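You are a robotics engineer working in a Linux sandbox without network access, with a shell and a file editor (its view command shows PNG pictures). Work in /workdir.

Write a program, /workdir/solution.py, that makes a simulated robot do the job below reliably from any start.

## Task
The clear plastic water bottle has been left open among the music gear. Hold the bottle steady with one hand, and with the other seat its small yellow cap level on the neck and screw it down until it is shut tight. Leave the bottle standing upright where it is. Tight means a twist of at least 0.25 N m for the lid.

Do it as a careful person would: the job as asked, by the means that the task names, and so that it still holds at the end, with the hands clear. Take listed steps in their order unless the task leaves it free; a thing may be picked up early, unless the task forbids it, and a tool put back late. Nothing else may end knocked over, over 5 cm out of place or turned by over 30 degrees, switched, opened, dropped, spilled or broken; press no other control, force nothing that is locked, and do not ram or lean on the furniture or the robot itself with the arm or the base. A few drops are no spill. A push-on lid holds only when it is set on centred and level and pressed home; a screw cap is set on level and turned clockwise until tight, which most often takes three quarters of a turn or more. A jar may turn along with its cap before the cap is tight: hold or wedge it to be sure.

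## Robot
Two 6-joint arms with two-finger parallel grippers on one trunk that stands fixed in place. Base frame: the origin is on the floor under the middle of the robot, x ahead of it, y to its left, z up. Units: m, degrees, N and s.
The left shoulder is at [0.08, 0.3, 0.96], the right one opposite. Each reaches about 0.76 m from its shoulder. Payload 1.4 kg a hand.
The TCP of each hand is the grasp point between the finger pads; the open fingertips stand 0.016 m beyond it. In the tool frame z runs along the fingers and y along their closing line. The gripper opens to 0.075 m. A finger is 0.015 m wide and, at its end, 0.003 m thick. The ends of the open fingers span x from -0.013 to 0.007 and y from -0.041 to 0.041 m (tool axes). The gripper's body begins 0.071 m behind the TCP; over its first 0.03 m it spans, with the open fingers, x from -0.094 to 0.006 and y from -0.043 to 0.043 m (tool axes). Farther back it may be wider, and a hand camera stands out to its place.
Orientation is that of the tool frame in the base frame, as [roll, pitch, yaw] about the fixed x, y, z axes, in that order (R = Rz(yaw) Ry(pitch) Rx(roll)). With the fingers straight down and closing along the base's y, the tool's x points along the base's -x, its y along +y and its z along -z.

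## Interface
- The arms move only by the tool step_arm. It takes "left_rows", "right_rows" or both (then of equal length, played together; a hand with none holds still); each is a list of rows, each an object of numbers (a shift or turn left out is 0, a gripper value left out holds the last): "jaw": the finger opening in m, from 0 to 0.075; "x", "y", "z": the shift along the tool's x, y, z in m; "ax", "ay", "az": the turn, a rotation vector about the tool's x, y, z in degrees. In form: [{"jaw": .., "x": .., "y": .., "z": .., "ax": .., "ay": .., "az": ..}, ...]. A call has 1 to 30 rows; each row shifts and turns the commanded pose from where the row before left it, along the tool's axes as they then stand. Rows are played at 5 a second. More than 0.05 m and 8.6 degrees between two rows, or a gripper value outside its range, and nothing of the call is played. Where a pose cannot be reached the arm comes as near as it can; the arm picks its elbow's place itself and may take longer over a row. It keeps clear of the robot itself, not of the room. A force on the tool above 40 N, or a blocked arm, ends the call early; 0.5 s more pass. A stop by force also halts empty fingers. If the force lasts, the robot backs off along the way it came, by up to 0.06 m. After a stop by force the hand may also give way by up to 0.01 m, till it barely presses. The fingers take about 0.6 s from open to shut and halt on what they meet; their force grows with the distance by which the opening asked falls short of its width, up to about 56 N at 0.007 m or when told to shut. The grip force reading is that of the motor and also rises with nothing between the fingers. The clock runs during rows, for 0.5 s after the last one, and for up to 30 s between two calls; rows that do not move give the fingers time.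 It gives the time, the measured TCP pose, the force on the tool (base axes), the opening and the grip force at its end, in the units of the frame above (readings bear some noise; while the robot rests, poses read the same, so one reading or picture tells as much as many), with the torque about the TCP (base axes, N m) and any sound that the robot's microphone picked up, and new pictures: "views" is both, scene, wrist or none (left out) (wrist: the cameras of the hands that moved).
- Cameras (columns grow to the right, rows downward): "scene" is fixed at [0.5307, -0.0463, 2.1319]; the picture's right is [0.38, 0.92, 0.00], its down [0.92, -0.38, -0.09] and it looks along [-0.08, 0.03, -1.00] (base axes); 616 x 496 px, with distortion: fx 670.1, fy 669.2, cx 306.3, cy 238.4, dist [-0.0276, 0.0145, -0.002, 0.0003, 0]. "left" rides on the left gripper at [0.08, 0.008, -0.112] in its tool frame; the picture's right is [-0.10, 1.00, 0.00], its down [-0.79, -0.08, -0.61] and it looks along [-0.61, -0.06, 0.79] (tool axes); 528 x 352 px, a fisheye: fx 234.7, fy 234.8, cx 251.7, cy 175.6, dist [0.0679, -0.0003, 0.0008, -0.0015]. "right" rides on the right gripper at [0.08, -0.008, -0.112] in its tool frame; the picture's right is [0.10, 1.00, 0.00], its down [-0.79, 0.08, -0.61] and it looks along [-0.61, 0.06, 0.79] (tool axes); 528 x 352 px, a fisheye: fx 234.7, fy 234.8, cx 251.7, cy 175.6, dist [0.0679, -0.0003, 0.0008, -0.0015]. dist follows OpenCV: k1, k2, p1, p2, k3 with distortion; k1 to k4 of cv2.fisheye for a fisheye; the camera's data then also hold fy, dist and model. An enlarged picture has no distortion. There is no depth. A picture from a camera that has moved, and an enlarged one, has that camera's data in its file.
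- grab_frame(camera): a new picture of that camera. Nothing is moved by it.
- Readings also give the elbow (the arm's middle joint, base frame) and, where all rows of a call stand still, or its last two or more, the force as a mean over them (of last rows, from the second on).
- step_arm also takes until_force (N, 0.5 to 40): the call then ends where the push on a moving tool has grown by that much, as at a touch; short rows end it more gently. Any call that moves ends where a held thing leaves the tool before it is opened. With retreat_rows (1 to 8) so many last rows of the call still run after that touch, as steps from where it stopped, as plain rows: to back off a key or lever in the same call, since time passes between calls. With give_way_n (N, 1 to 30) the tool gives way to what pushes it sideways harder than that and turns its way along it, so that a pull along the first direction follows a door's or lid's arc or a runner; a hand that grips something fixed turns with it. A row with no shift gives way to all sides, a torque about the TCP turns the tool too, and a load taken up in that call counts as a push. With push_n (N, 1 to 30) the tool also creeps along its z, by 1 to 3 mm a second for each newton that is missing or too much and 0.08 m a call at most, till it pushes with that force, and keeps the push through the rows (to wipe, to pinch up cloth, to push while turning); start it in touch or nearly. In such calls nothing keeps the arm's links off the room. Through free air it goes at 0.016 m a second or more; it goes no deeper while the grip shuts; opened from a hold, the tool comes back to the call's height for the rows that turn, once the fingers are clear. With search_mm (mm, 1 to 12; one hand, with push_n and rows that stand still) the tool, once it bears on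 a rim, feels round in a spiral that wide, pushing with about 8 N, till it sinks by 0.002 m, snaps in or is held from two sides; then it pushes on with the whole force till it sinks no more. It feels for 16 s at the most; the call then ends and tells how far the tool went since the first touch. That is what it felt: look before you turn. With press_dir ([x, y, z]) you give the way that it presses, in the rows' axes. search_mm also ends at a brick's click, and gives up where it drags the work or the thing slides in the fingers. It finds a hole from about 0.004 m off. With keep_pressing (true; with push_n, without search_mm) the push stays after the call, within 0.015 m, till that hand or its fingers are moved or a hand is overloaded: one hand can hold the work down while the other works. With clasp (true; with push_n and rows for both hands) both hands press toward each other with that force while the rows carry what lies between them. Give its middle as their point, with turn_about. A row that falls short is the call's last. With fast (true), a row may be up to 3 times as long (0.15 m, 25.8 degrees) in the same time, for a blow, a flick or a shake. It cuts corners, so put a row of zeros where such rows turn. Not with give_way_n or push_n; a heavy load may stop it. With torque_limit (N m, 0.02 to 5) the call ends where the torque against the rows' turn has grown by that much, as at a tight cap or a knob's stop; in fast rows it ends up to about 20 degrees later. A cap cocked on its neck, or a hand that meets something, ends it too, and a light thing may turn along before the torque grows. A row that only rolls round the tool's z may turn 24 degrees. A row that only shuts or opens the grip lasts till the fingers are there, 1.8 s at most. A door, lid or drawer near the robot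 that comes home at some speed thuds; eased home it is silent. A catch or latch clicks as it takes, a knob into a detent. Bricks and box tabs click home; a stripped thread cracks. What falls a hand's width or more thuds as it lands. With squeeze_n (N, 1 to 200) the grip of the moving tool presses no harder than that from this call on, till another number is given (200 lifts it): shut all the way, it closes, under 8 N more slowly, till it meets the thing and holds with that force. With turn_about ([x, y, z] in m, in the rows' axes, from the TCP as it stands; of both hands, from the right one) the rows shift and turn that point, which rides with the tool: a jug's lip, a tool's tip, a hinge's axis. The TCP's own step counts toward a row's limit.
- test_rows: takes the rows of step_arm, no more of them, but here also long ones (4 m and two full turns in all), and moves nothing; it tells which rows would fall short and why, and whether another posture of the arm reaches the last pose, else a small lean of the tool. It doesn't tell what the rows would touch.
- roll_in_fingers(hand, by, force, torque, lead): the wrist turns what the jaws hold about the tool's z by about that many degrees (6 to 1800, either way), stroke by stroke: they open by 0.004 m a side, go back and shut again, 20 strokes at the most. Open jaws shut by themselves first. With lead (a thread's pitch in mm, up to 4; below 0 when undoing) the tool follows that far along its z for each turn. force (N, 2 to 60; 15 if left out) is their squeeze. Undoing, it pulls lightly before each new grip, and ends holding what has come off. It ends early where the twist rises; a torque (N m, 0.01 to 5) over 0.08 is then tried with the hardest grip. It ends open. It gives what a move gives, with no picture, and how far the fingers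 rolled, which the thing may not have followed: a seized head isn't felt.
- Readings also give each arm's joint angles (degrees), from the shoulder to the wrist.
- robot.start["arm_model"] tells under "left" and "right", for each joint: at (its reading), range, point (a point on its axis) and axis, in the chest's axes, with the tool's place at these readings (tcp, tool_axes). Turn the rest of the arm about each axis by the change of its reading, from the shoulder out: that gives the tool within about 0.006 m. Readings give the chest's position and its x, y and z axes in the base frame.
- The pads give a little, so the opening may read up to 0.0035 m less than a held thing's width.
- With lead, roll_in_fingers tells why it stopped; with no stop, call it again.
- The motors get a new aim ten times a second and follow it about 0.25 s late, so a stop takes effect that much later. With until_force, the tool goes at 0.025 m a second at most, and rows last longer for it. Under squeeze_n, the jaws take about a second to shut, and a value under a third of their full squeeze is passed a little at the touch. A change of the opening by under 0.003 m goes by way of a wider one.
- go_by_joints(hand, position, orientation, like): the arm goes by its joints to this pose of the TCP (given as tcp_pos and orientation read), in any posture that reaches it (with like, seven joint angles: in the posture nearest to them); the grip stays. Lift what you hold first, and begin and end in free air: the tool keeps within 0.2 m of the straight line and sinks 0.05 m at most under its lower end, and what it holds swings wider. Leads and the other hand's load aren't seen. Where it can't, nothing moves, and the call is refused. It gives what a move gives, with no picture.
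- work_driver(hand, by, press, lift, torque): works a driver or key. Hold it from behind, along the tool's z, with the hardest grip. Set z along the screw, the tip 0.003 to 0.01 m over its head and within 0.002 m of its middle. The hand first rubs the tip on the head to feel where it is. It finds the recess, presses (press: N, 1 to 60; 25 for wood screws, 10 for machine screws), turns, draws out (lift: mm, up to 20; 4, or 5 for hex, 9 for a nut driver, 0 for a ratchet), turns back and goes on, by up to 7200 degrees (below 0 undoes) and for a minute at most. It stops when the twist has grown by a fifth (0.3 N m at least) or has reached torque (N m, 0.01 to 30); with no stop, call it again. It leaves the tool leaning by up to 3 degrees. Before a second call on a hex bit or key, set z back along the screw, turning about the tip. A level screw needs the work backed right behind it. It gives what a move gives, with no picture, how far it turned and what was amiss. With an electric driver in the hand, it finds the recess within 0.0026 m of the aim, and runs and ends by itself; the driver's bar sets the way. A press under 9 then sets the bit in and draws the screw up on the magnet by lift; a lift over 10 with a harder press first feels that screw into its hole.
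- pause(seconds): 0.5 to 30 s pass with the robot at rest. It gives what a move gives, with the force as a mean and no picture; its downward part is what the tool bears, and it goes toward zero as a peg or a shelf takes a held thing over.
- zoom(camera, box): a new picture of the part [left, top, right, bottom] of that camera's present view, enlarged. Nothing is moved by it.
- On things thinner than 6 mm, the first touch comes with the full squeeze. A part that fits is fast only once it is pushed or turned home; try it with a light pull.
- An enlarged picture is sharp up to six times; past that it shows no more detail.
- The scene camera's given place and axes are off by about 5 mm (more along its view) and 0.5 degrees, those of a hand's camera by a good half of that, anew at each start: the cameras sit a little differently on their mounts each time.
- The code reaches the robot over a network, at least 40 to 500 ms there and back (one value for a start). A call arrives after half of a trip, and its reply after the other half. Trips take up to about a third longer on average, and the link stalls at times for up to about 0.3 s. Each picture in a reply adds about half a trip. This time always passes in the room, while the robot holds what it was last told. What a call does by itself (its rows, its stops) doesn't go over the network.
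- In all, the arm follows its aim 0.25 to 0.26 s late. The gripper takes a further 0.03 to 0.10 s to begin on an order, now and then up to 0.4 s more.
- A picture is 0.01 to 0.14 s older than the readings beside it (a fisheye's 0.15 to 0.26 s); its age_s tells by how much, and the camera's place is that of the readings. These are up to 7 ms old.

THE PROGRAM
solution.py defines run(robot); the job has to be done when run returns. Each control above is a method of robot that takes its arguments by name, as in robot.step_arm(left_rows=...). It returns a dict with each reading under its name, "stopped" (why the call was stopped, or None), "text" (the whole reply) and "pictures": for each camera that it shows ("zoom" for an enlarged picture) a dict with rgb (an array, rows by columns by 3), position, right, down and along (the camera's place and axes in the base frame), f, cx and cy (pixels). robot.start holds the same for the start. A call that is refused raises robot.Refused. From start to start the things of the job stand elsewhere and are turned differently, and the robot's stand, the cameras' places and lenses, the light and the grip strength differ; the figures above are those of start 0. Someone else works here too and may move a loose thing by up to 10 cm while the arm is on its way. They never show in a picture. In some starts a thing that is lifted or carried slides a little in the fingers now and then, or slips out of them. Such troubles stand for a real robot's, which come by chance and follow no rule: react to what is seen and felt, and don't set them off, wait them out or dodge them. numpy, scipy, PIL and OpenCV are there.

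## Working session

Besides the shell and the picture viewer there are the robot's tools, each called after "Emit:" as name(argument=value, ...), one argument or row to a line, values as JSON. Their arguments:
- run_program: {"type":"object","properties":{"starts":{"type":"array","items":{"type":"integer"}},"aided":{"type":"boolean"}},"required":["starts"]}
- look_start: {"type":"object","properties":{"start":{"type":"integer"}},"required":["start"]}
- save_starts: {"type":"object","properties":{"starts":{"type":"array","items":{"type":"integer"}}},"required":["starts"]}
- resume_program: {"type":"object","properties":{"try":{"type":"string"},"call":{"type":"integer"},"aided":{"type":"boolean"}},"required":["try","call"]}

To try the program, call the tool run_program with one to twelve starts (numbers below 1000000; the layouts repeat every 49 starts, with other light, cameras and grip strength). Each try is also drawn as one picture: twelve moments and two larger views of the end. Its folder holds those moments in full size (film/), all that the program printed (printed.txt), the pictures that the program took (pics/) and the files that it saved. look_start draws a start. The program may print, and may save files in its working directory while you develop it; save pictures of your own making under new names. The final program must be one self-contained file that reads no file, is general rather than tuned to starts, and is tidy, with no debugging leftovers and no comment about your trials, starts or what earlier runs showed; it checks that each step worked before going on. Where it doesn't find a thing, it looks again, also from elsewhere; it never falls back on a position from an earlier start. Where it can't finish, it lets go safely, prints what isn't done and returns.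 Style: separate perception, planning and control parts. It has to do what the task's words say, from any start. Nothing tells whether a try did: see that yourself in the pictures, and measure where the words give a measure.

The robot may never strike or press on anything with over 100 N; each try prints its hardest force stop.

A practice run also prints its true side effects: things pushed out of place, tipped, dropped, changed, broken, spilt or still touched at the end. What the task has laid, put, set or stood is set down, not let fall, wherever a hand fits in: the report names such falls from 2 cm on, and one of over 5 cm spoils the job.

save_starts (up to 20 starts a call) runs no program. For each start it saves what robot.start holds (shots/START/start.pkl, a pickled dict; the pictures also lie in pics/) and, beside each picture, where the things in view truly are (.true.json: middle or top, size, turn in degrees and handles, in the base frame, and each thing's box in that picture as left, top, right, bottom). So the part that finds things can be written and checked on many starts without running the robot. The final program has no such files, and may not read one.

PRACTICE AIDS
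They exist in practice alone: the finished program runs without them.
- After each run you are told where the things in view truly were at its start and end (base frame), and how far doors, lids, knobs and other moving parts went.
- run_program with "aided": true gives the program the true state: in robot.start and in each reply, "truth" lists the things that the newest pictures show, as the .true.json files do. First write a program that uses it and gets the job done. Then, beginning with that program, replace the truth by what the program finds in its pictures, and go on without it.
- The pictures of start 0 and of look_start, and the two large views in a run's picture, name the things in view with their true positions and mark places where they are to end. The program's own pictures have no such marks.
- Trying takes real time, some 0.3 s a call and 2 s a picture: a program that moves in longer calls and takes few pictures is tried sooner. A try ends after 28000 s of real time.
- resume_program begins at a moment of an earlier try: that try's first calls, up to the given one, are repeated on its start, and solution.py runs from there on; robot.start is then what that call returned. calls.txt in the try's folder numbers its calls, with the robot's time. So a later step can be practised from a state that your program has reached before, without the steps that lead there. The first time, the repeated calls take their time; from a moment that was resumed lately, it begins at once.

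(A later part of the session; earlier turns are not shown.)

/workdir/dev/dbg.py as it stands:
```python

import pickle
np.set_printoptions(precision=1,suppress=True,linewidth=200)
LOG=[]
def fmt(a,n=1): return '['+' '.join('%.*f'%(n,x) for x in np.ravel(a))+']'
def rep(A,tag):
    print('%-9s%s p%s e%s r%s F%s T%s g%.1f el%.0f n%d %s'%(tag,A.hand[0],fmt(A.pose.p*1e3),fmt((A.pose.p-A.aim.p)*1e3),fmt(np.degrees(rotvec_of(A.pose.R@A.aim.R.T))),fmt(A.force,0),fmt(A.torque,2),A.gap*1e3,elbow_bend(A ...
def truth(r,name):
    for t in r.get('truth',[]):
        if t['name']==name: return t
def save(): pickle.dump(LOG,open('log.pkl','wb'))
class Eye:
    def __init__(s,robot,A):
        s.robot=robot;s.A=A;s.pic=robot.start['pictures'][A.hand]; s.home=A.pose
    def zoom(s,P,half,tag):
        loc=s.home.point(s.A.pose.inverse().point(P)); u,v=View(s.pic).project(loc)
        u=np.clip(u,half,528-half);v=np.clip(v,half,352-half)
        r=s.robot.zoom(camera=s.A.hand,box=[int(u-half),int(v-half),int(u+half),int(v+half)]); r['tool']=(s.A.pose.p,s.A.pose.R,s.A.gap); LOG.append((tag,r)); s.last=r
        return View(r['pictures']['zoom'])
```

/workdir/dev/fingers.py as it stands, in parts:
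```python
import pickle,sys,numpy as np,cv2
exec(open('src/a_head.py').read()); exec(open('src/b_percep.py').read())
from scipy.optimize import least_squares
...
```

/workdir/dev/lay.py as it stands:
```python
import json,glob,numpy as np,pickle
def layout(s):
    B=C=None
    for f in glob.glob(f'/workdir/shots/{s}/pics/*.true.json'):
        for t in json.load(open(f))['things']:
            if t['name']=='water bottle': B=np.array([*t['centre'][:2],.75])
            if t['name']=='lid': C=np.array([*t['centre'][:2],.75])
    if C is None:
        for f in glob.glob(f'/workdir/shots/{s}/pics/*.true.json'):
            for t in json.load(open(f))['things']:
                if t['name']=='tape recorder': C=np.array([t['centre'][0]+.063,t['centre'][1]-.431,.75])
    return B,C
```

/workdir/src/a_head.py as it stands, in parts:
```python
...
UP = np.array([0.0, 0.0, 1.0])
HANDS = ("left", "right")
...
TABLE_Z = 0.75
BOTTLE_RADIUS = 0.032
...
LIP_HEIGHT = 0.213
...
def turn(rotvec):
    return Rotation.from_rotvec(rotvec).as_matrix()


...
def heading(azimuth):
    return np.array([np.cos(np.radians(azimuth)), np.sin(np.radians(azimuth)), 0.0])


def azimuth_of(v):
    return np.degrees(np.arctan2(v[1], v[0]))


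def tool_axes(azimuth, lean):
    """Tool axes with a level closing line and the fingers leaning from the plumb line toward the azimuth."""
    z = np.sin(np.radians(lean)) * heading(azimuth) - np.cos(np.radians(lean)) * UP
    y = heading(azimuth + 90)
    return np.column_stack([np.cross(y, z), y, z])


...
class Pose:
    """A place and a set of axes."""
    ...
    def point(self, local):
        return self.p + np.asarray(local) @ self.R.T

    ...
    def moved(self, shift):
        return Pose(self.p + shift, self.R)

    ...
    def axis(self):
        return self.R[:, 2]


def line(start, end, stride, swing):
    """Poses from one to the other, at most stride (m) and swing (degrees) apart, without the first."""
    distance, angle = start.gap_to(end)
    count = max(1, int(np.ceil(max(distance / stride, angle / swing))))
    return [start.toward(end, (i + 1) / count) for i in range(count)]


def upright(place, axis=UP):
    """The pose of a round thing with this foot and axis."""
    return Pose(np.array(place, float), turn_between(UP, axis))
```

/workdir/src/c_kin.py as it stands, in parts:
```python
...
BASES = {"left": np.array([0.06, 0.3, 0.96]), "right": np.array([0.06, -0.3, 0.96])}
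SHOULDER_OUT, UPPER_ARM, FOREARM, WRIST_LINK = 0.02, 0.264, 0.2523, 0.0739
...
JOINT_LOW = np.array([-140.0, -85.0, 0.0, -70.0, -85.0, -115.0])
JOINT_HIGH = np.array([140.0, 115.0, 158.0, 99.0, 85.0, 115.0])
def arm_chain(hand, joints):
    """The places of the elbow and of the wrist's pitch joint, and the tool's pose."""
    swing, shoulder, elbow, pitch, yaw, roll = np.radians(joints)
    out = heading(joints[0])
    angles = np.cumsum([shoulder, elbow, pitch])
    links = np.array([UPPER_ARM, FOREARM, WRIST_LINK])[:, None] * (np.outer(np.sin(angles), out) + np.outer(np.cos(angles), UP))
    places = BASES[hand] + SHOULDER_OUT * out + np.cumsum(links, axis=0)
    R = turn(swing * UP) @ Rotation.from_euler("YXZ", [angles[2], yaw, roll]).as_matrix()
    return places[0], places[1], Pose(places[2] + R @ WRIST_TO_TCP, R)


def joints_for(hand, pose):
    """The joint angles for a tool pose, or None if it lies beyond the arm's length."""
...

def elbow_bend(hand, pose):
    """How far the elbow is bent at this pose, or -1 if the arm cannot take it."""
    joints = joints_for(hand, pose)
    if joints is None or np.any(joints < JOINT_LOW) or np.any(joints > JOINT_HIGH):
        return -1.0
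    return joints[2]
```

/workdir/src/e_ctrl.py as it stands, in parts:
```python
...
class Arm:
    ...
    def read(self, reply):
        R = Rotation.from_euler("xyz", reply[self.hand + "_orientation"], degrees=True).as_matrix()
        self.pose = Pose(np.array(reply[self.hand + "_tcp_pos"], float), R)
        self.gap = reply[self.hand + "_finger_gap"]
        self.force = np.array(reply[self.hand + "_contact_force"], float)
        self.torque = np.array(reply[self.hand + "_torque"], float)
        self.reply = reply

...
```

View /workdir/dev/t.png

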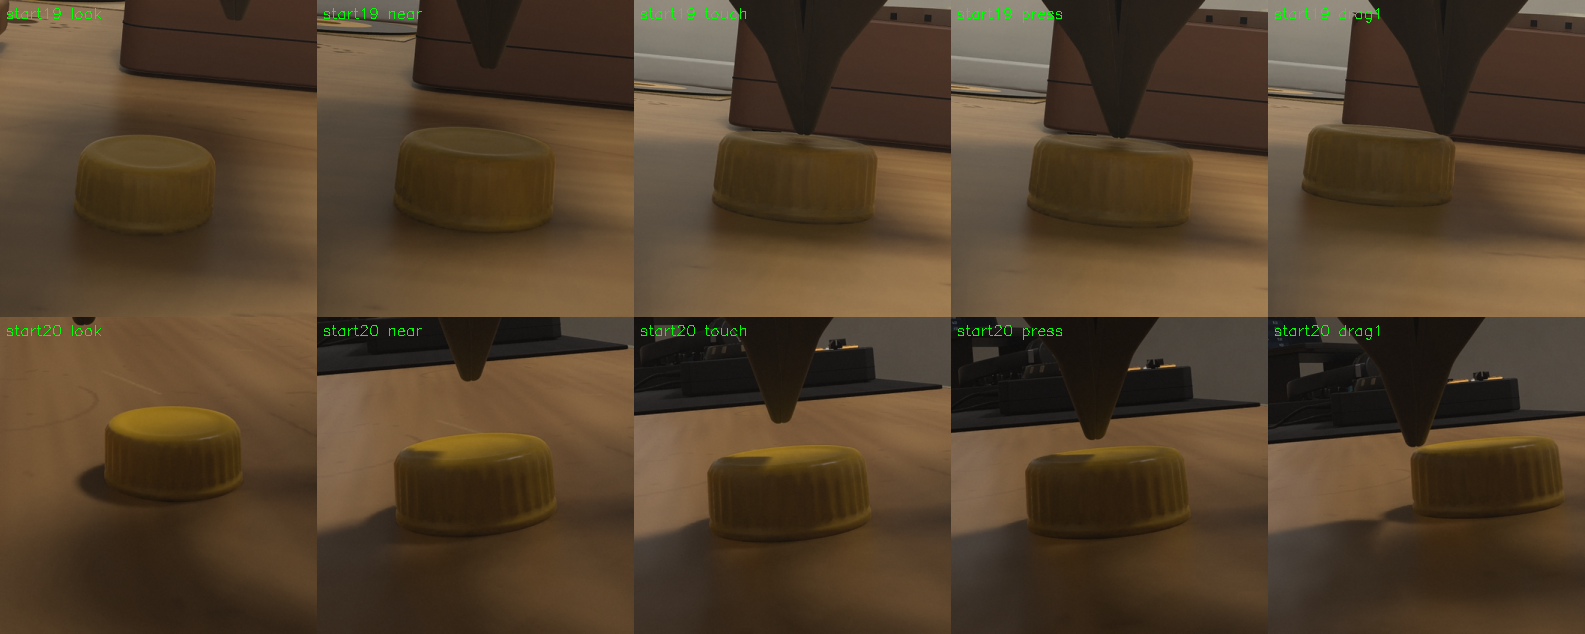

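```bash
cd /workdir && python - <<'EOF'
p='src/c_kin.py'; s=open(p).read()
a=s.index('def elbow_bend')
s=s[:a]+'''def slack(hand, pose):
    """How far, in m, a tool pose lies inside what the arm can do; below 0 it lies outside."""
    joints = joints_for(hand, pose)
    if joints is None:
        return -0.05
    to_stretch = (UPPER_ARM + FOREARM) * (1 - np.cos(np.radians(joints[2]) / 2))
    to_stops = np.delete(np.append(joints - JOINT_LOW, JOINT_HIGH - joints), 2).min()
    return float(min(to_stretch - 0.003, 0.003 * to_stops))
'''
s=s.replace('''    R = turn(swing * UP) @ Rotation.from_euler("YXZ", [angles[2], yaw, roll]).as_matrix()
''','''    R = turn(swing * UP) @ Rotation.from_euler("YXZ", [angles[2], yaw, roll]).as_matrix()
''')
open(p,'w').write(s)
p='src/a_head.py'; s=open(p).read()
s=s.replace('''    z = np.sin(np.radians(lean)) * heading(azimuth) - np.cos(np.radians(lean)) * UP
    y = heading(azimuth + 90)
    return np.column_stack([np.cross(y, z), y, z])
''','''    ahead, s, c = heading(azimuth), np.sin(np.radians(lean)), np.cos(np.radians(lean))
    return np.column_stack([-c * ahead - s * UP, heading(azimuth + 90), s * ahead - c * UP])
''')
open(p,'w').write(s)
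EOF
cat >> dev/dbg.py <<'EOF'
def elbow_bend(h,p):
    j=joints_for(h,p); return -1 if j is None else j[2]
EOF
cat > src/d_plan.py <<'EOF'


# ---------------------------------------------------------------- planning: poses and room

PINCH_OPENING = 0.044
TIP = np.array([0.0065, 0.0, 0.016])
TIP_OVER_RIM = 0.0028
HOLD_LEAN, HOLD_HEIGHT, HOLD_RUN_UP = 80.0, 0.098, 0.06
TRAVEL_Z = TABLE_Z + LIP_HEIGHT + 0.065
AMPLE, ENOUGH = 0.03, 0.011
HANDS_APART = 52.0


def other(hand):
    return HANDS[1 - HANDS.index(hand)]


def natural_azimuth(hand, place):
    return azimuth_of(place - BASES[hand])


@dataclass
class Pinch:
    """A way to pinch the cap by its flanks from its closed side; with a bank the hand leans to one side."""
    hand: str
    azimuth: float
    lean: float
    bank: float = 0.0

    def pose(self, cap, lift=0.0):
        ahead = heading(self.azimuth)
        R = cap.R @ turn(np.radians(self.bank) * ahead) @ tool_axes(self.azimuth, self.lean)
        height = lift + TIP_OVER_RIM + 0.00025 * abs(self.bank)
        return Pose(cap.point(height * UP + 0.001 * ahead) - R @ TIP, R)


def hold_pose(bottle, azimuth, back=0.0):
    """The tool's pose for holding the bottle by its label, or that far behind it."""
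    return bottle @ Pose(HOLD_HEIGHT * UP + (0.002 - back) * heading(azimuth), tool_axes(azimuth, HOLD_LEAN))


def hand_balls():
    """Balls that cover a hand that is open for the cap: rows of x, y, z and radius in the tool frame."""
    side = PINCH_OPENING / 2
    half = [(0.0, side, 0.012, 0.004), (0.0, side, -0.012, 0.008), (-0.02, side, -0.012, 0.008)]
    half += [(x, side + 0.008, -0.038, 0.010) for x in (-0.003, -0.02, -0.04)]
    half += [(x, side + 0.018, -0.062, 0.012) for x in (-0.006, -0.025, -0.044, -0.06)]
    half += [(x, 0.03, -0.086, 0.015) for x in (-0.008, -0.03, -0.055, -0.08)]
    middle = [(-0.044, 0.0, -0.12, 0.035), (-0.044, 0.0, -0.166, 0.04), (-0.1, 0.0, -0.166, 0.035),
              (0.03, 0.0, -0.12, 0.022), (0.082, 0.0, -0.115, 0.028)]
    return np.array(half + middle + [(x, -y, z, r) for x, y, z, r in half])


HAND_BALLS = hand_balls()


def bottle_room(hand, pose, foot):
    """The least distance between the bottle and a pinching hand with its forearm."""
    balls = np.column_stack([pose.point(HAND_BALLS[:, :3]), HAND_BALLS[:, 3]])
    joints = joints_for(hand, pose)
    if joints is not None:
        elbow, wrist, _ = arm_chain(hand, joints)
        balls = np.vstack([balls, np.column_stack([np.linspace(elbow, wrist, 9), np.full(9, 0.038)])])
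    out, up = np.hypot(*(balls[:, :2] - foot[:2]).T), balls[:, 2] - foot[2]
    gaps = [np.hypot(np.maximum(out - radius, 0), np.maximum(up - height, 0))
            for radius, height in ((BOTTLE_RADIUS, 0.15), (0.026, 0.175), (0.018, LIP_HEIGHT))]
    return float(np.min(np.min(gaps, axis=0) - balls[:, 3]))


def margin(hand, pose, foot):
    """The lesser of the arm's slack and of its room beside the bottle."""
    reach = slack(hand, pose)
    return reach if reach < -0.01 else min(reach, bottle_room(hand, pose, foot))
EOF
cat > dev/t_plan.py <<'EOF'
import sys; sys.path.insert(0,'dev')
for f in ('a_head','c_kin','d_plan'): exec(open(f'src/{f}.py').read())
from lay import layout
for s in range(49):
    B,C=layout(s); out=[]; top=-1
    for h in HANDS:
      for banks,leans in (((0,),(45,50,54)),((-10,0,10),(54.5,))):
        best=(-9,)
        for lean in leans:
          n=natural_azimuth(h,B); seat=slack(h,Pinch(h,n,lean).pose(upright(B+.228*UP)))
          for bank in banks:
            for d in range(-60,61,5):
                P=Pinch(h,natural_azimuth(h,C)+d,lean,bank).pose(upright(C))
                m=margin(h,P,B); sc=min(m,seat if len(banks)==1 else 1,.03)-abs(d)*.00002-abs(lean-50)*.0001
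                if sc>best[0]: best=(sc,lean,d,bank,m*1e3,seat*1e3)
        if len(banks)==1: top=max(top,best[0])
        out.append('%s %3.0f L%d d%3d b%3d m%3.0f s%3.0f'%(h[0],best[0]*1e3,*best[1:]))
    if top<.02: print('%2d %.3f %6.3f %.3f %6.3f | %s | %s || %s | %s'%(s,*B[:2],*C[:2],*out))
EOF
time python dev/t_plan.py
```

```text
 5 0.589  0.135 0.651  0.057 | l  11 L54 d 45 b  0 m 12 s 98 | l  16 L54 d 35 b 10 m 17 s100 || r -50 L50 d  0 b  0 m  6 s-50 | r  23 L54 d-10 b 10 m 24 s-50
 6 0.532  0.054 0.686  0.021 | l  10 L54 d-20 b  0 m 11 s116 | l  13 L54 d-35 b 10 m 14 s118 || r   6 L54 d  0 b  0 m  6 s 66 | r  10 L54 d 10 b-10 m 11 s 69
 7 0.561 -0.064 0.651 -0.014 | l  18 L54 d-25 b  0 m 19 s 40 | l  26 L54 d-15 b-10 m 27 s 43 || r  -6 L54 d-45 b  0 m -5 s 98 | r  -3 L54 d-35 b-10 m -1 s100
 8 0.597  0.065 0.686  0.021 | l -16 L54 d 30 b  0 m-15 s 70 | l -16 L54 d 15 b 10 m-15 s 72 || r   3 L54 d 10 b  0 m  4 s 13 | r   6 L54 d  0 b 10 m  6 s 15
13 0.494  0.064 0.686  0.021 | l  13 L54 d-20 b  0 m 14 s148 | l  16 L54 d-10 b-10 m 17 s150 || r   6 L54 d  0 b  0 m  6 s 87 | r  10 L54 d 10 b-10 m 11 s 89
16 0.532  0.054 0.686  0.021 | l  10 L54 d-20 b  0 m 11 s116 | l  13 L54 d-35 b 10 m 14 s118 || r   6 L54 d  0 b  0 m  6 s 66 | r  10 L54 d 10 b-10 m 11 s 69
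17 0.467  0.074 0.686  0.021 | l  13 L54 d-20 b  0 m 14 s171 | l  16 L54 d-10 b-10 m 17 s173 || r   6 L54 d  0 b  0 m  6 s 99 | r  10 L54 d 10 b-10 m 11 s101
19 0.611  0.055 0.686  0.021 | l -26 L54 d 30 b  0 m-25 s 55 | l -18 L54 d 20 b 10 m-17 s 57 || r  -9 L54 d 15 b  0 m -8 s  8 | r  -2 L54 d 10 b 10 m -1 s 10
20 0.582 -0.117 0.651 -0.085 | l -50 L50 d  0 b  0 m-50 s-50 | l  -3 L54 d -5 b-10 m -2 s -2 || r -14 L54 d-55 b  0 m-12 s 98 | r -13 L54 d-40 b-10 m-12 s101
22 0.509  0.014 0.615  0.021 | l  20 L54 d-50 b  0 m 21 s116 | l  23 L54 d-35 b-10 m 24 s118 || r  14 L54 d 45 b  0 m 16 s103 | r  16 L54 d 35 b 10 m 17 s105
24 0.590 -0.136 0.651 -0.085 | l -50 L50 d  0 b  0 m-50 s-50 | l   5 L54 d  0 b-10 m  6 s-50 || r  -9 L54 d-55 b  0 m -7 s 97 | r   0 L54 d-45 b-10 m  2 s 99
27 0.584  0.044 0.651 -0.014 | l -13 L50 d 35 b  0 m-12 s 54 | l -13 L54 d 25 b 10 m-12 s 75 || r  17 L54 d 35 b  0 m 18 s 34 | r  24 L54 d 20 b 10 m 25 s 36
28 0.548 -0.001 0.651 -0.014 | l   1 L54 d-35 b  0 m  2 s 81 | l   3 L54 d-25 b-10 m  4 s 83 || r  11 L54 d 35 b  0 m 12 s 82 | r  13 L54 d 25 b 10 m 14 s 84
30 0.473  0.083 0.686  0.021 | l   7 L54 d-25 b  0 m  8 s170 | l  11 L54 d-35 b 10 m 12 s172 || r   6 L54 d  0 b  0 m  6 s 90 | r  10 L54 d 10 b-10 m 11 s 92
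32 0.590  0.129 0.686  0.021 | l  18 L54 d 15 b  0 m 18 s 95 | l  19 L54 d 15 b  0 m 20 s 97 || r -50 L50 d  0 b  0 m-50 s-50 | r  10 L54 d 10 b-10 m 11 s-50
33 0.581  0.018 0.651  0.057 | l   6 L54 d-45 b  0 m  7 s 64 | l  16 L54 d-35 b-10 m 17 s 66 || r -31 L54 d 25 b  0 m-30 s 48 | r -17 L54 d 20 b 10 m-16 s 50
34 0.479  0.049 0.686  0.021 | l  19 L54 d-10 b  0 m 20 s153 | l  23 L54 d-25 b 10 m 24 s155 || r   6 L54 d  0 b  0 m  6 s105 | r  10 L54 d 10 b-10 m 11 s107
35 0.594  0.059 0.651 -0.014 | l  -2 L54 d 40 b  0 m -1 s 70 | l  -1 L54 d 30 b 10 m  0 s 72 || r  18 L54 d 20 b  0 m 19 s 19 | r  29 L54 d 15 b 10 m 32 s 21
39 0.561  0.109 0.686  0.021 | l   8 L54 d 20 b  0 m  8 s113 | l  12 L54 d 35 b-10 m 14 s115 || r   6 L54 d  0 b  0 m  6 s 16 | r  10 L54 d 10 b-10 m 11 s 18
41 0.545  0.107 0.686  0.021 | l   7 L54 d 25 b  0 m  8 s125 | l   7 L54 d 25 b  0 m  8 s127 || r   6 L54 d  0 b  0 m  6 s 28 | r  10 L54 d 10 b-10 m 11 s 30
real	0m2.732s
user	0m2.746s
sys	0m0.069s
```

```bash
cd /workdir && cat > src/d_plan.py <<'EOF'


# ---------------------------------------------------------------- planning: poses and room

TIP = np.array([0.0065, 0.0, 0.016])
TIP_OVER_RIM = 0.0028
PINCH_OPENING, WIDE_OPENING = 0.044, 0.075
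HOLD_LEAN, HOLD_HEIGHT, HOLD_RUN_UP = 80.0, 0.1, 0.06
LOOK_LIFT, SLIDE_LIFT = 0.032, 0.01
TRAVEL_Z = TABLE_Z + LIP_HEIGHT + 0.07
AMPLE, ENOUGH, SCANT = 0.03, 0.012, -0.012
HANDS_APART, LONGEST_STROKE = 52.0, 70.0


def other(hand):
    return HANDS[1 - HANDS.index(hand)]


def side_of(hand):
    return 1 if hand == "left" else -1


def natural_azimuth(hand, place):
    return azimuth_of(place - BASES[hand])


def lookout_pose(hand, post):
    """Poses high over the desk and out of the other arm's way; the first is also the hand's place of rest."""
    x, y, azimuth, lean = ((0.36, 0.25, 45, 30), (0.5, 0.27, 75, 22), (0.32, 0.14, 20, 22), (0.45, 0.2, 0, 8))[post]
    return Pose(np.array([x, side_of(hand) * y, TRAVEL_Z + 0.04]), tool_axes(-side_of(hand) * azimuth, lean))


@dataclass
class Pinch:
    """A way to pinch the cap by its flanks. A bank tips the hand sideways; a short pinch ends before the cap's axis."""
    hand: str
    azimuth: float
    lean: float
    bank: float = 0.0
    short: float = -0.001

    def pose(self, cap, lift=0.0):
        ahead = heading(self.azimuth)
        R = cap.R @ turn(np.radians(self.bank) * ahead) @ tool_axes(self.azimuth, self.lean)
        height = lift + TIP_OVER_RIM + 0.00022 * abs(self.bank)
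        return Pose(cap.point(height * UP - self.short * ahead) - R @ TIP, R)


def hold_pose(bottle, azimuth, back=0.0, lift=0.0):
    """The tool's pose for holding the bottle by its label, or behind and above that."""
    return bottle @ Pose((HOLD_HEIGHT + lift) * UP + (0.002 - back) * heading(azimuth), tool_axes(azimuth, HOLD_LEAN))


def hand_balls():
    """Balls that cover a hand that is open for the cap: rows of x, y, z and radius in the tool frame."""
    side = PINCH_OPENING / 2
    half = [(0.0, side, 0.012, 0.004), (0.0, side, -0.012, 0.008), (-0.02, side, -0.012, 0.008)]
    half += [(x, side + 0.008, -0.038, 0.010) for x in (-0.003, -0.02, -0.04)]
    half += [(x, side + 0.018, -0.062, 0.012) for x in (-0.006, -0.025, -0.044, -0.06)]
    half += [(x, 0.03, -0.086, 0.015) for x in (-0.008, -0.03, -0.055, -0.08)]
    middle = [(-0.044, 0.0, -0.12, 0.035), (-0.044, 0.0, -0.166, 0.04), (-0.1, 0.0, -0.166, 0.035),
              (0.03, 0.0, -0.12, 0.022), (0.082, 0.0, -0.115, 0.028)]
    return np.array(half + middle + [(x, -y, z, r) for x, y, z, r in half])


HAND_BALLS = hand_balls()


def bottle_room(hand, pose, foot):
    """The least distance between the bottle and a pinching hand with its forearm."""
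    balls = np.column_stack([pose.point(HAND_BALLS[:, :3]), HAND_BALLS[:, 3]])
    joints = joints_for(hand, pose)
    if joints is not None:
        elbow, wrist, _ = arm_chain(hand, joints)
        balls = np.vstack([balls, np.column_stack([np.linspace(elbow, wrist, 9), np.full(9, 0.038)])])
    out, up = np.hypot(*(balls[:, :2] - foot[:2]).T), balls[:, 2] - foot[2]
    gaps = [np.hypot(np.maximum(out - radius, 0), np.maximum(up - height, 0))
            for radius, height in ((BOTTLE_RADIUS, 0.15), (0.026, 0.175), (0.018, LIP_HEIGHT))]
    return float(np.min(np.min(gaps, axis=0) - balls[:, 3]))


def margin(hand, pose, foot):
    """The lesser of the arm's slack and of its room beside the bottle."""
    reach = slack(hand, pose)
    return reach if reach < SCANT else min(reach, bottle_room(hand, pose, foot))


# ---------------------------------------------------------------- planning: choices

def best_of(choices, worth):
    """The worth of the best choice, and that choice."""
    return max(((worth(choice), choice) for choice in choices), key=lambda pair: pair[0], default=(-1.0, None))


def best_pinch(pinches, cap, foot):
    def worth(pinch):
        sideways = abs(pinch.azimuth - natural_azimuth(pinch.hand, cap.p))
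        liking = 0.00002 * sideways + 0.0001 * abs(pinch.lean - 50) + 0.0002 * abs(pinch.bank)
        return min(margin(pinch.hand, pinch.pose(cap), foot), AMPLE) - liking

    return best_of(pinches, worth)


def azimuths(hand, place, step):
    return natural_azimuth(hand, place) + np.arange(-60, 61, step)


def plan_hold(hand, foot):
    """The azimuth from which this hand takes the bottle, well to its own side."""
    natural, bottle = natural_azimuth(hand, foot), upright(foot)

    def worth(azimuth):
        poses = [hold_pose(bottle, azimuth, back) for back in (0.0, HOLD_RUN_UP)]
        return min(*(slack(hand, pose) for pose in poses), AMPLE) - 0.0001 * abs(side_of(hand) * (natural - azimuth) - 20)

    return best_of(natural - side_of(hand) * np.arange(0, 51, 5), worth)


def stroke_range(hand, neck, lean, hold_azimuth, least=0.008):
    """The first and the last azimuth of a clockwise stroke round a cap on the neck, or None."""
    free = [azimuth for azimuth in azimuths(hand, neck.p, 2.5)
            if side_of(hand) * (hold_azimuth - azimuth) >= HANDS_APART
            and slack(hand, Pinch(hand, azimuth, lean).pose(neck, LIP_HEIGHT)) >= least]
    free.sort(key=lambda azimuth: abs(azimuth - natural_azimuth(hand, neck.p)))
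    free = free[:int(LONGEST_STROKE / 2.5) + 1]
    return (max(free), min(free)) if free else None


def capping_margin(hand, lean, foot):
    """How well this hand can put a cap on the bottle while the other one holds it."""
    over_neck = Pinch(hand, natural_azimuth(hand, foot), lean).pose(upright(foot), LIP_HEIGHT + 0.012)
    return min(slack(hand, over_neck), plan_hold(other(hand), foot)[0] + ENOUGH)


def able_hands(foot):
    """The hands and leans that can cap the bottle: those that do so easily, or else the best one."""
    ways = {(hand, lean): capping_margin(hand, lean, foot) for hand in HANDS for lean in (45.0, 50.0, 54.0)}
    best = max(ways.values())
    return [way for way, worth in ways.items() if worth >= max(min(best, ENOUGH + 0.003), -0.003)]


def plan_pick(cap, foot, able, step=5):
    """The best level pinch by a hand that can go on to cap the bottle."""
    return best_pinch([Pinch(hand, azimuth, lean) for hand, lean in able for azimuth in azimuths(hand, cap.p, step)], cap, foot)


def plan_shift(cap, foot, able, is_clear):
    """Where the cap is hard to get at: any pinch that holds it, and a clear spot where a good pinch is easy."""
    worth, pinch = best_pinch([Pinch(hand, azimuth, 54.5, bank, 0.004) for hand in HANDS for bank in (-12, 0, 12)
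                               for azimuth in azimuths(hand, cap.p, 2.5)], cap, foot)
    if worth < SCANT:
        return None, None

    def gain(spot):
        way = np.linspace(cap.p, spot, 9)[1:]
        if not is_clear(way):
            return -1.0
        margins = [margin(pinch.hand, pinch.pose(upright(place), SLIDE_LIFT), foot) for place in way]
        if min(margins) < min(worth - 0.002, ENOUGH) or margins[-1] < min(worth + 0.004, ENOUGH):
            return -1.0
        return min(plan_pick(upright(spot), foot, able, 10)[0], 0.024) - 0.03 * np.linalg.norm(spot - cap.p)

    spots = [cap.p + far * heading(azimuth) for far in (0.035, 0.06, 0.085, 0.11, 0.135) for azimuth in range(0, 360, 15)]
    worth_there, spot = best_of(spots, gain)
    return (pinch, spot) if worth_there > -1.0 else (None, None)


def plan_approach(pinch, cap, foot):
    """A pose at travelling height and one just over the cap; the line between them keeps off the bottle."""
    ahead, aside = heading(pinch.azimuth), heading(pinch.azimuth + 90)

    def nearby(pose, backs, sides):
        return [pose.moved(side * aside - back * ahead) for back in backs for side in sides]

    def worth(pose, origin, way):
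        reach = min(slack(pinch.hand, pose), 0.02) + 0.02
        room = min(bottle_room(pinch.hand, step, foot) for step in way)
        return min(reach, room, 0.04) - 0.05 * np.hypot(*(pose.p - origin.p)[:2])

    over = pinch.pose(cap, LOOK_LIFT + 0.008)
    _, low = best_of(nearby(over, (0.0, 0.012, 0.025), np.linspace(-0.03, 0.03, 7)), lambda pose: worth(pose, over, [pose]))
    above = low.moved((TRAVEL_Z - low.p[2]) * UP)
    _, high = best_of(nearby(above, (0.0, 0.03, 0.06, 0.09, 0.12), np.linspace(-0.06, 0.06, 5)),
                      lambda pose: worth(pose, above, line(low, pose, 0.04, 90)))
    return high, low
EOF
cat > dev/t_plan.py <<'EOF'
import sys,time; sys.path.insert(0,'dev')
for f in ('a_head','c_kin','d_plan'): exec(open(f'src/{f}.py').read())
from lay import layout
for s in range(49):
    B,C=layout(s); t=time.time(); able=able_hands(B); cap=upright(C); u=(C[0]+C[1])/2**.5
    w,p=plan_pick(cap,B,able); o='%2d %s %2.0f'%(s,p.hand[0],w*1e3)
    if w<ENOUGH:
        q,spot=plan_shift(cap,B,able,lambda way:np.all(np.abs((way[:,0]+way[:,1])/2**.5-u+.04)<.1))
        if q is None: print(o,'FAIL'); continue
        hi,lo=plan_approach(q,cap,B)
        o+=' shift %s d%.0f b%d m%.0f lo%.0f by %s'%(q.hand[0],q.azimuth-natural_azimuth(q.hand,C),q.bank,1e3*margin(q.hand,q.pose(cap),B),1e3*margin(q.hand,lo,B),np.round((spot-C)[:2]*1e3)); cap=upright(spot); w,p=plan_pick(cap,B,able); o+=' -> %s %.0f'%(p.hand[0],w*1e3)
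    hi,lo=plan_approach(p,cap,B); hw,ha=plan_hold(other(p.hand),B)
    r1=stroke_range(p.hand,upright(B),p.lean,ha); r2=stroke_range(p.hand,upright(B),59,ha)
    print(o,'L%d d%.0f'%(p.lean,p.azimuth-natural_azimuth(p.hand,cap.p)),'way %.0f'%(1e3*min(margin(p.hand,x,B) for x in line(lo,hi,.02,9))),'hold %.0f %.0f %.0f'%(hw*1e3,ha,1e3*slack(other(p.hand),hold_pose(upright(B),ha,.075,.13))),'str',np.round(r1),round(r2[0]-r2[1]),'%.1fs'%(time.time()-t))
for post in range(4): print([round(1e3*slack(h,lookout_pose(h,post))) for h in HANDS])
EOF
time python dev/t_plan.py
```

```text
 0 r 24 L54 d50 way 27 hold 30 -52 134 str [70. -0.] 70 0.1s
 1 r 30 L50 d0 way 24 hold 29 -56 97 str [78.  8.] 70 0.1s
 2 l 24 L54 d0 way 30 hold 30 50 124 str [ -5. -75.] 70 0.1s
 3 r 30 L54 d0 way 26 hold 30 -52 111 str [71.  1.] 70 0.1s
 4 r 28 L54 d55 way 23 hold 30 -49 109 str [74.  4.] 70 0.1s
 5 l 11 shift r d-10 b12 m29 lo42 by [-25. -25.] -> l 28 L54 d45 way 30 hold 30 59 115 str [  5. -65.] 70 0.5s
 6 l 10 shift l d-22 b0 m17 lo23 by [ 0. 35.] -> l 27 L54 d-20 way 27 hold 30 57 141 str [  2. -68.] 70 0.4s
 7 l 18 L54 d-25 way 19 hold 30 45 128 str [ -9. -74.] 70 0.1s
 8 l -16 shift r d2 b12 m10 lo30 by [-95. -55.] -> l 28 L54 d45 way 30 hold 30 54 149 str [  1. -69.] 70 0.4s
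 9 l 30 L54 d0 way 30 hold 30 53 106 str [ -4. -74.] 70 0.1s
10 r 29 L50 d20 way 27 hold 30 -51 121 str [72.  2.] 70 0.1s
11 r 30 L54 d0 way 26 hold 30 -50 120 str [73.  3.] 70 0.1s
12 r 30 L50 d0 way 37 hold 28 -54 72 str [78. 18.] 70 0.1s
13 l 13 L54 d-20 way 24 hold 30 60 137 str [  6. -64.] 70 0.1s
14 r 30 L50 d0 way 37 hold 28 -60 71 str [82. 12.] 70 0.1s
15 r 30 L54 d0 way 26 hold 30 -51 106 str [72.  2.] 70 0.1s
16 l 10 shift l d-22 b0 m17 lo23 by [ 0. 35.] -> l 27 L54 d-20 way 27 hold 30 57 141 str [  2. -68.] 70 0.4s
17 l 13 L54 d-20 way 28 hold 30 63 128 str [  6. -64.] 70 0.1s
18 r 30 L50 d0 way 24 hold 30 -43 102 str [70. 10.] 70 0.1s
19 l -26 shift r d7 b12 m3 lo22 by [-95. -55.] -> l 28 L54 d45 way 37 hold 30 53 143 str [ -1. -66.] 70 0.4s
20 r -14 shift l d-8 b-12 m3 lo20 by [-22.  82.] -> r 29 L50 d-30 way 30 hold 30 -59 131 str [64. -6.] 70 0.4s
21 r 29 L54 d50 way 35 hold 30 -50 138 str [72.  2.] 70 0.1s
22 l 20 L54 d-50 way 26 hold 30 55 124 str [  3. -67.] 70 0.1s
23 l 30 L50 d0 way 25 hold 29 57 88 str [ -9. -79.] 70 0.1s
24 r -9 shift l d2 b-12 m11 lo23 by [16. 58.] -> r 27 L54 d-25 way 23 hold 30 -59 114 str [65. -5.] 70 0.4s
25 r 30 L50 d0 way 22 hold 30 -53 136 str [69. -1.] 70 0.1s
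26 l 24 L54 d0 way 30 hold 30 48 128 str [ -5. -75.] 70 0.1s
27 r 17 L54 d35 way 20 hold 30 -46 140 str [66.  8.] 68 0.1s
28 r 11 shift r d28 b12 m19 lo24 by [  0. -35.] -> r 28 L54 d35 way 25 hold 30 -52 138 str [71.  1.] 70 0.5s
29 l 30 L50 d0 way 25 hold 28 70 75 str [ -8. -78.] 70 0.1s
30 l  7 shift r d-12 b12 m17 lo29 by [-17.  30.] -> l 29 L54 d-25 way 26 hold 30 63 135 str [  7. -63.] 70 0.7s
31 r 30 L50 d0 way 24 hold 29 -53 103 str [78.  8.] 70 0.1s
32 l 18 L54 d15 way 27 hold 30 59 118 str [  5. -65.] 70 0.1s
33 l  6 shift l d-32 b-12 m21 lo25 by [ 9. 34.] -> l 29 L54 d-35 way 24 hold 30 51 146 str [ -1. -71.] 70 0.5s
34 l 19 L54 d-10 way 25 hold 30 60 122 str [  4. -66.] 70 0.1s
35 r 25 L54 d30 way 25 hold 30 -44 140 str [59.  9.] 60 0.1s
36 l 30 L50 d0 way 39 hold 30 48 137 str [ -6. -71.] 70 0.1s
37 r 20 L54 d-35 way 28 hold 30 -58 136 str [65. -5.] 70 0.1s
38 r 22 L54 d40 way 29 hold 30 -52 106 str [71.  1.] 70 0.1s
39 l  8 shift r d-12 b12 m17 lo29 by [-34.   9.] -> r 30 L54 d5 way 21 hold 30 -41 116 str [62. 17.] 60 0.5s
40 r 29 L54 d50 way 24 hold 30 -58 131 str [65. -5.] 70 0.1s
41 l  7 shift r d-12 b12 m17 lo29 by [-34.   9.] -> r 30 L54 d0 way 23 hold 30 -42 107 str [70. 13.] 68 0.5s
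42 r 30 L50 d0 way 37 hold 29 -65 85 str [78.  8.] 70 0.1s
43 l 29 L54 d-10 way 25 hold 30 47 108 str [ -5. -75.] 70 0.1s
44 r 30 L50 d0 way 22 hold 30 -62 103 str [72.  2.] 70 0.1s
45 r 30 L50 d0 way 37 hold 29 -51 100 str [74. 14.] 70 0.1s
46 r 30 L50 d0 way 24 hold 30 -48 106 str [71. 11.] 70 0.1s
47 l 30 L50 d0 way 40 hold 28 69 72 str [ -9. -79.] 70 0.1s
48 r 30 L54 d0 way 26 hold 30 -48 137 str [76.  6.] 70 0.1s
[40, 40]
[-50, -50]
[30, 30]
[-50, -50]
real	0m8.292s
user	0m8.301s
sys	0m0.067s
```

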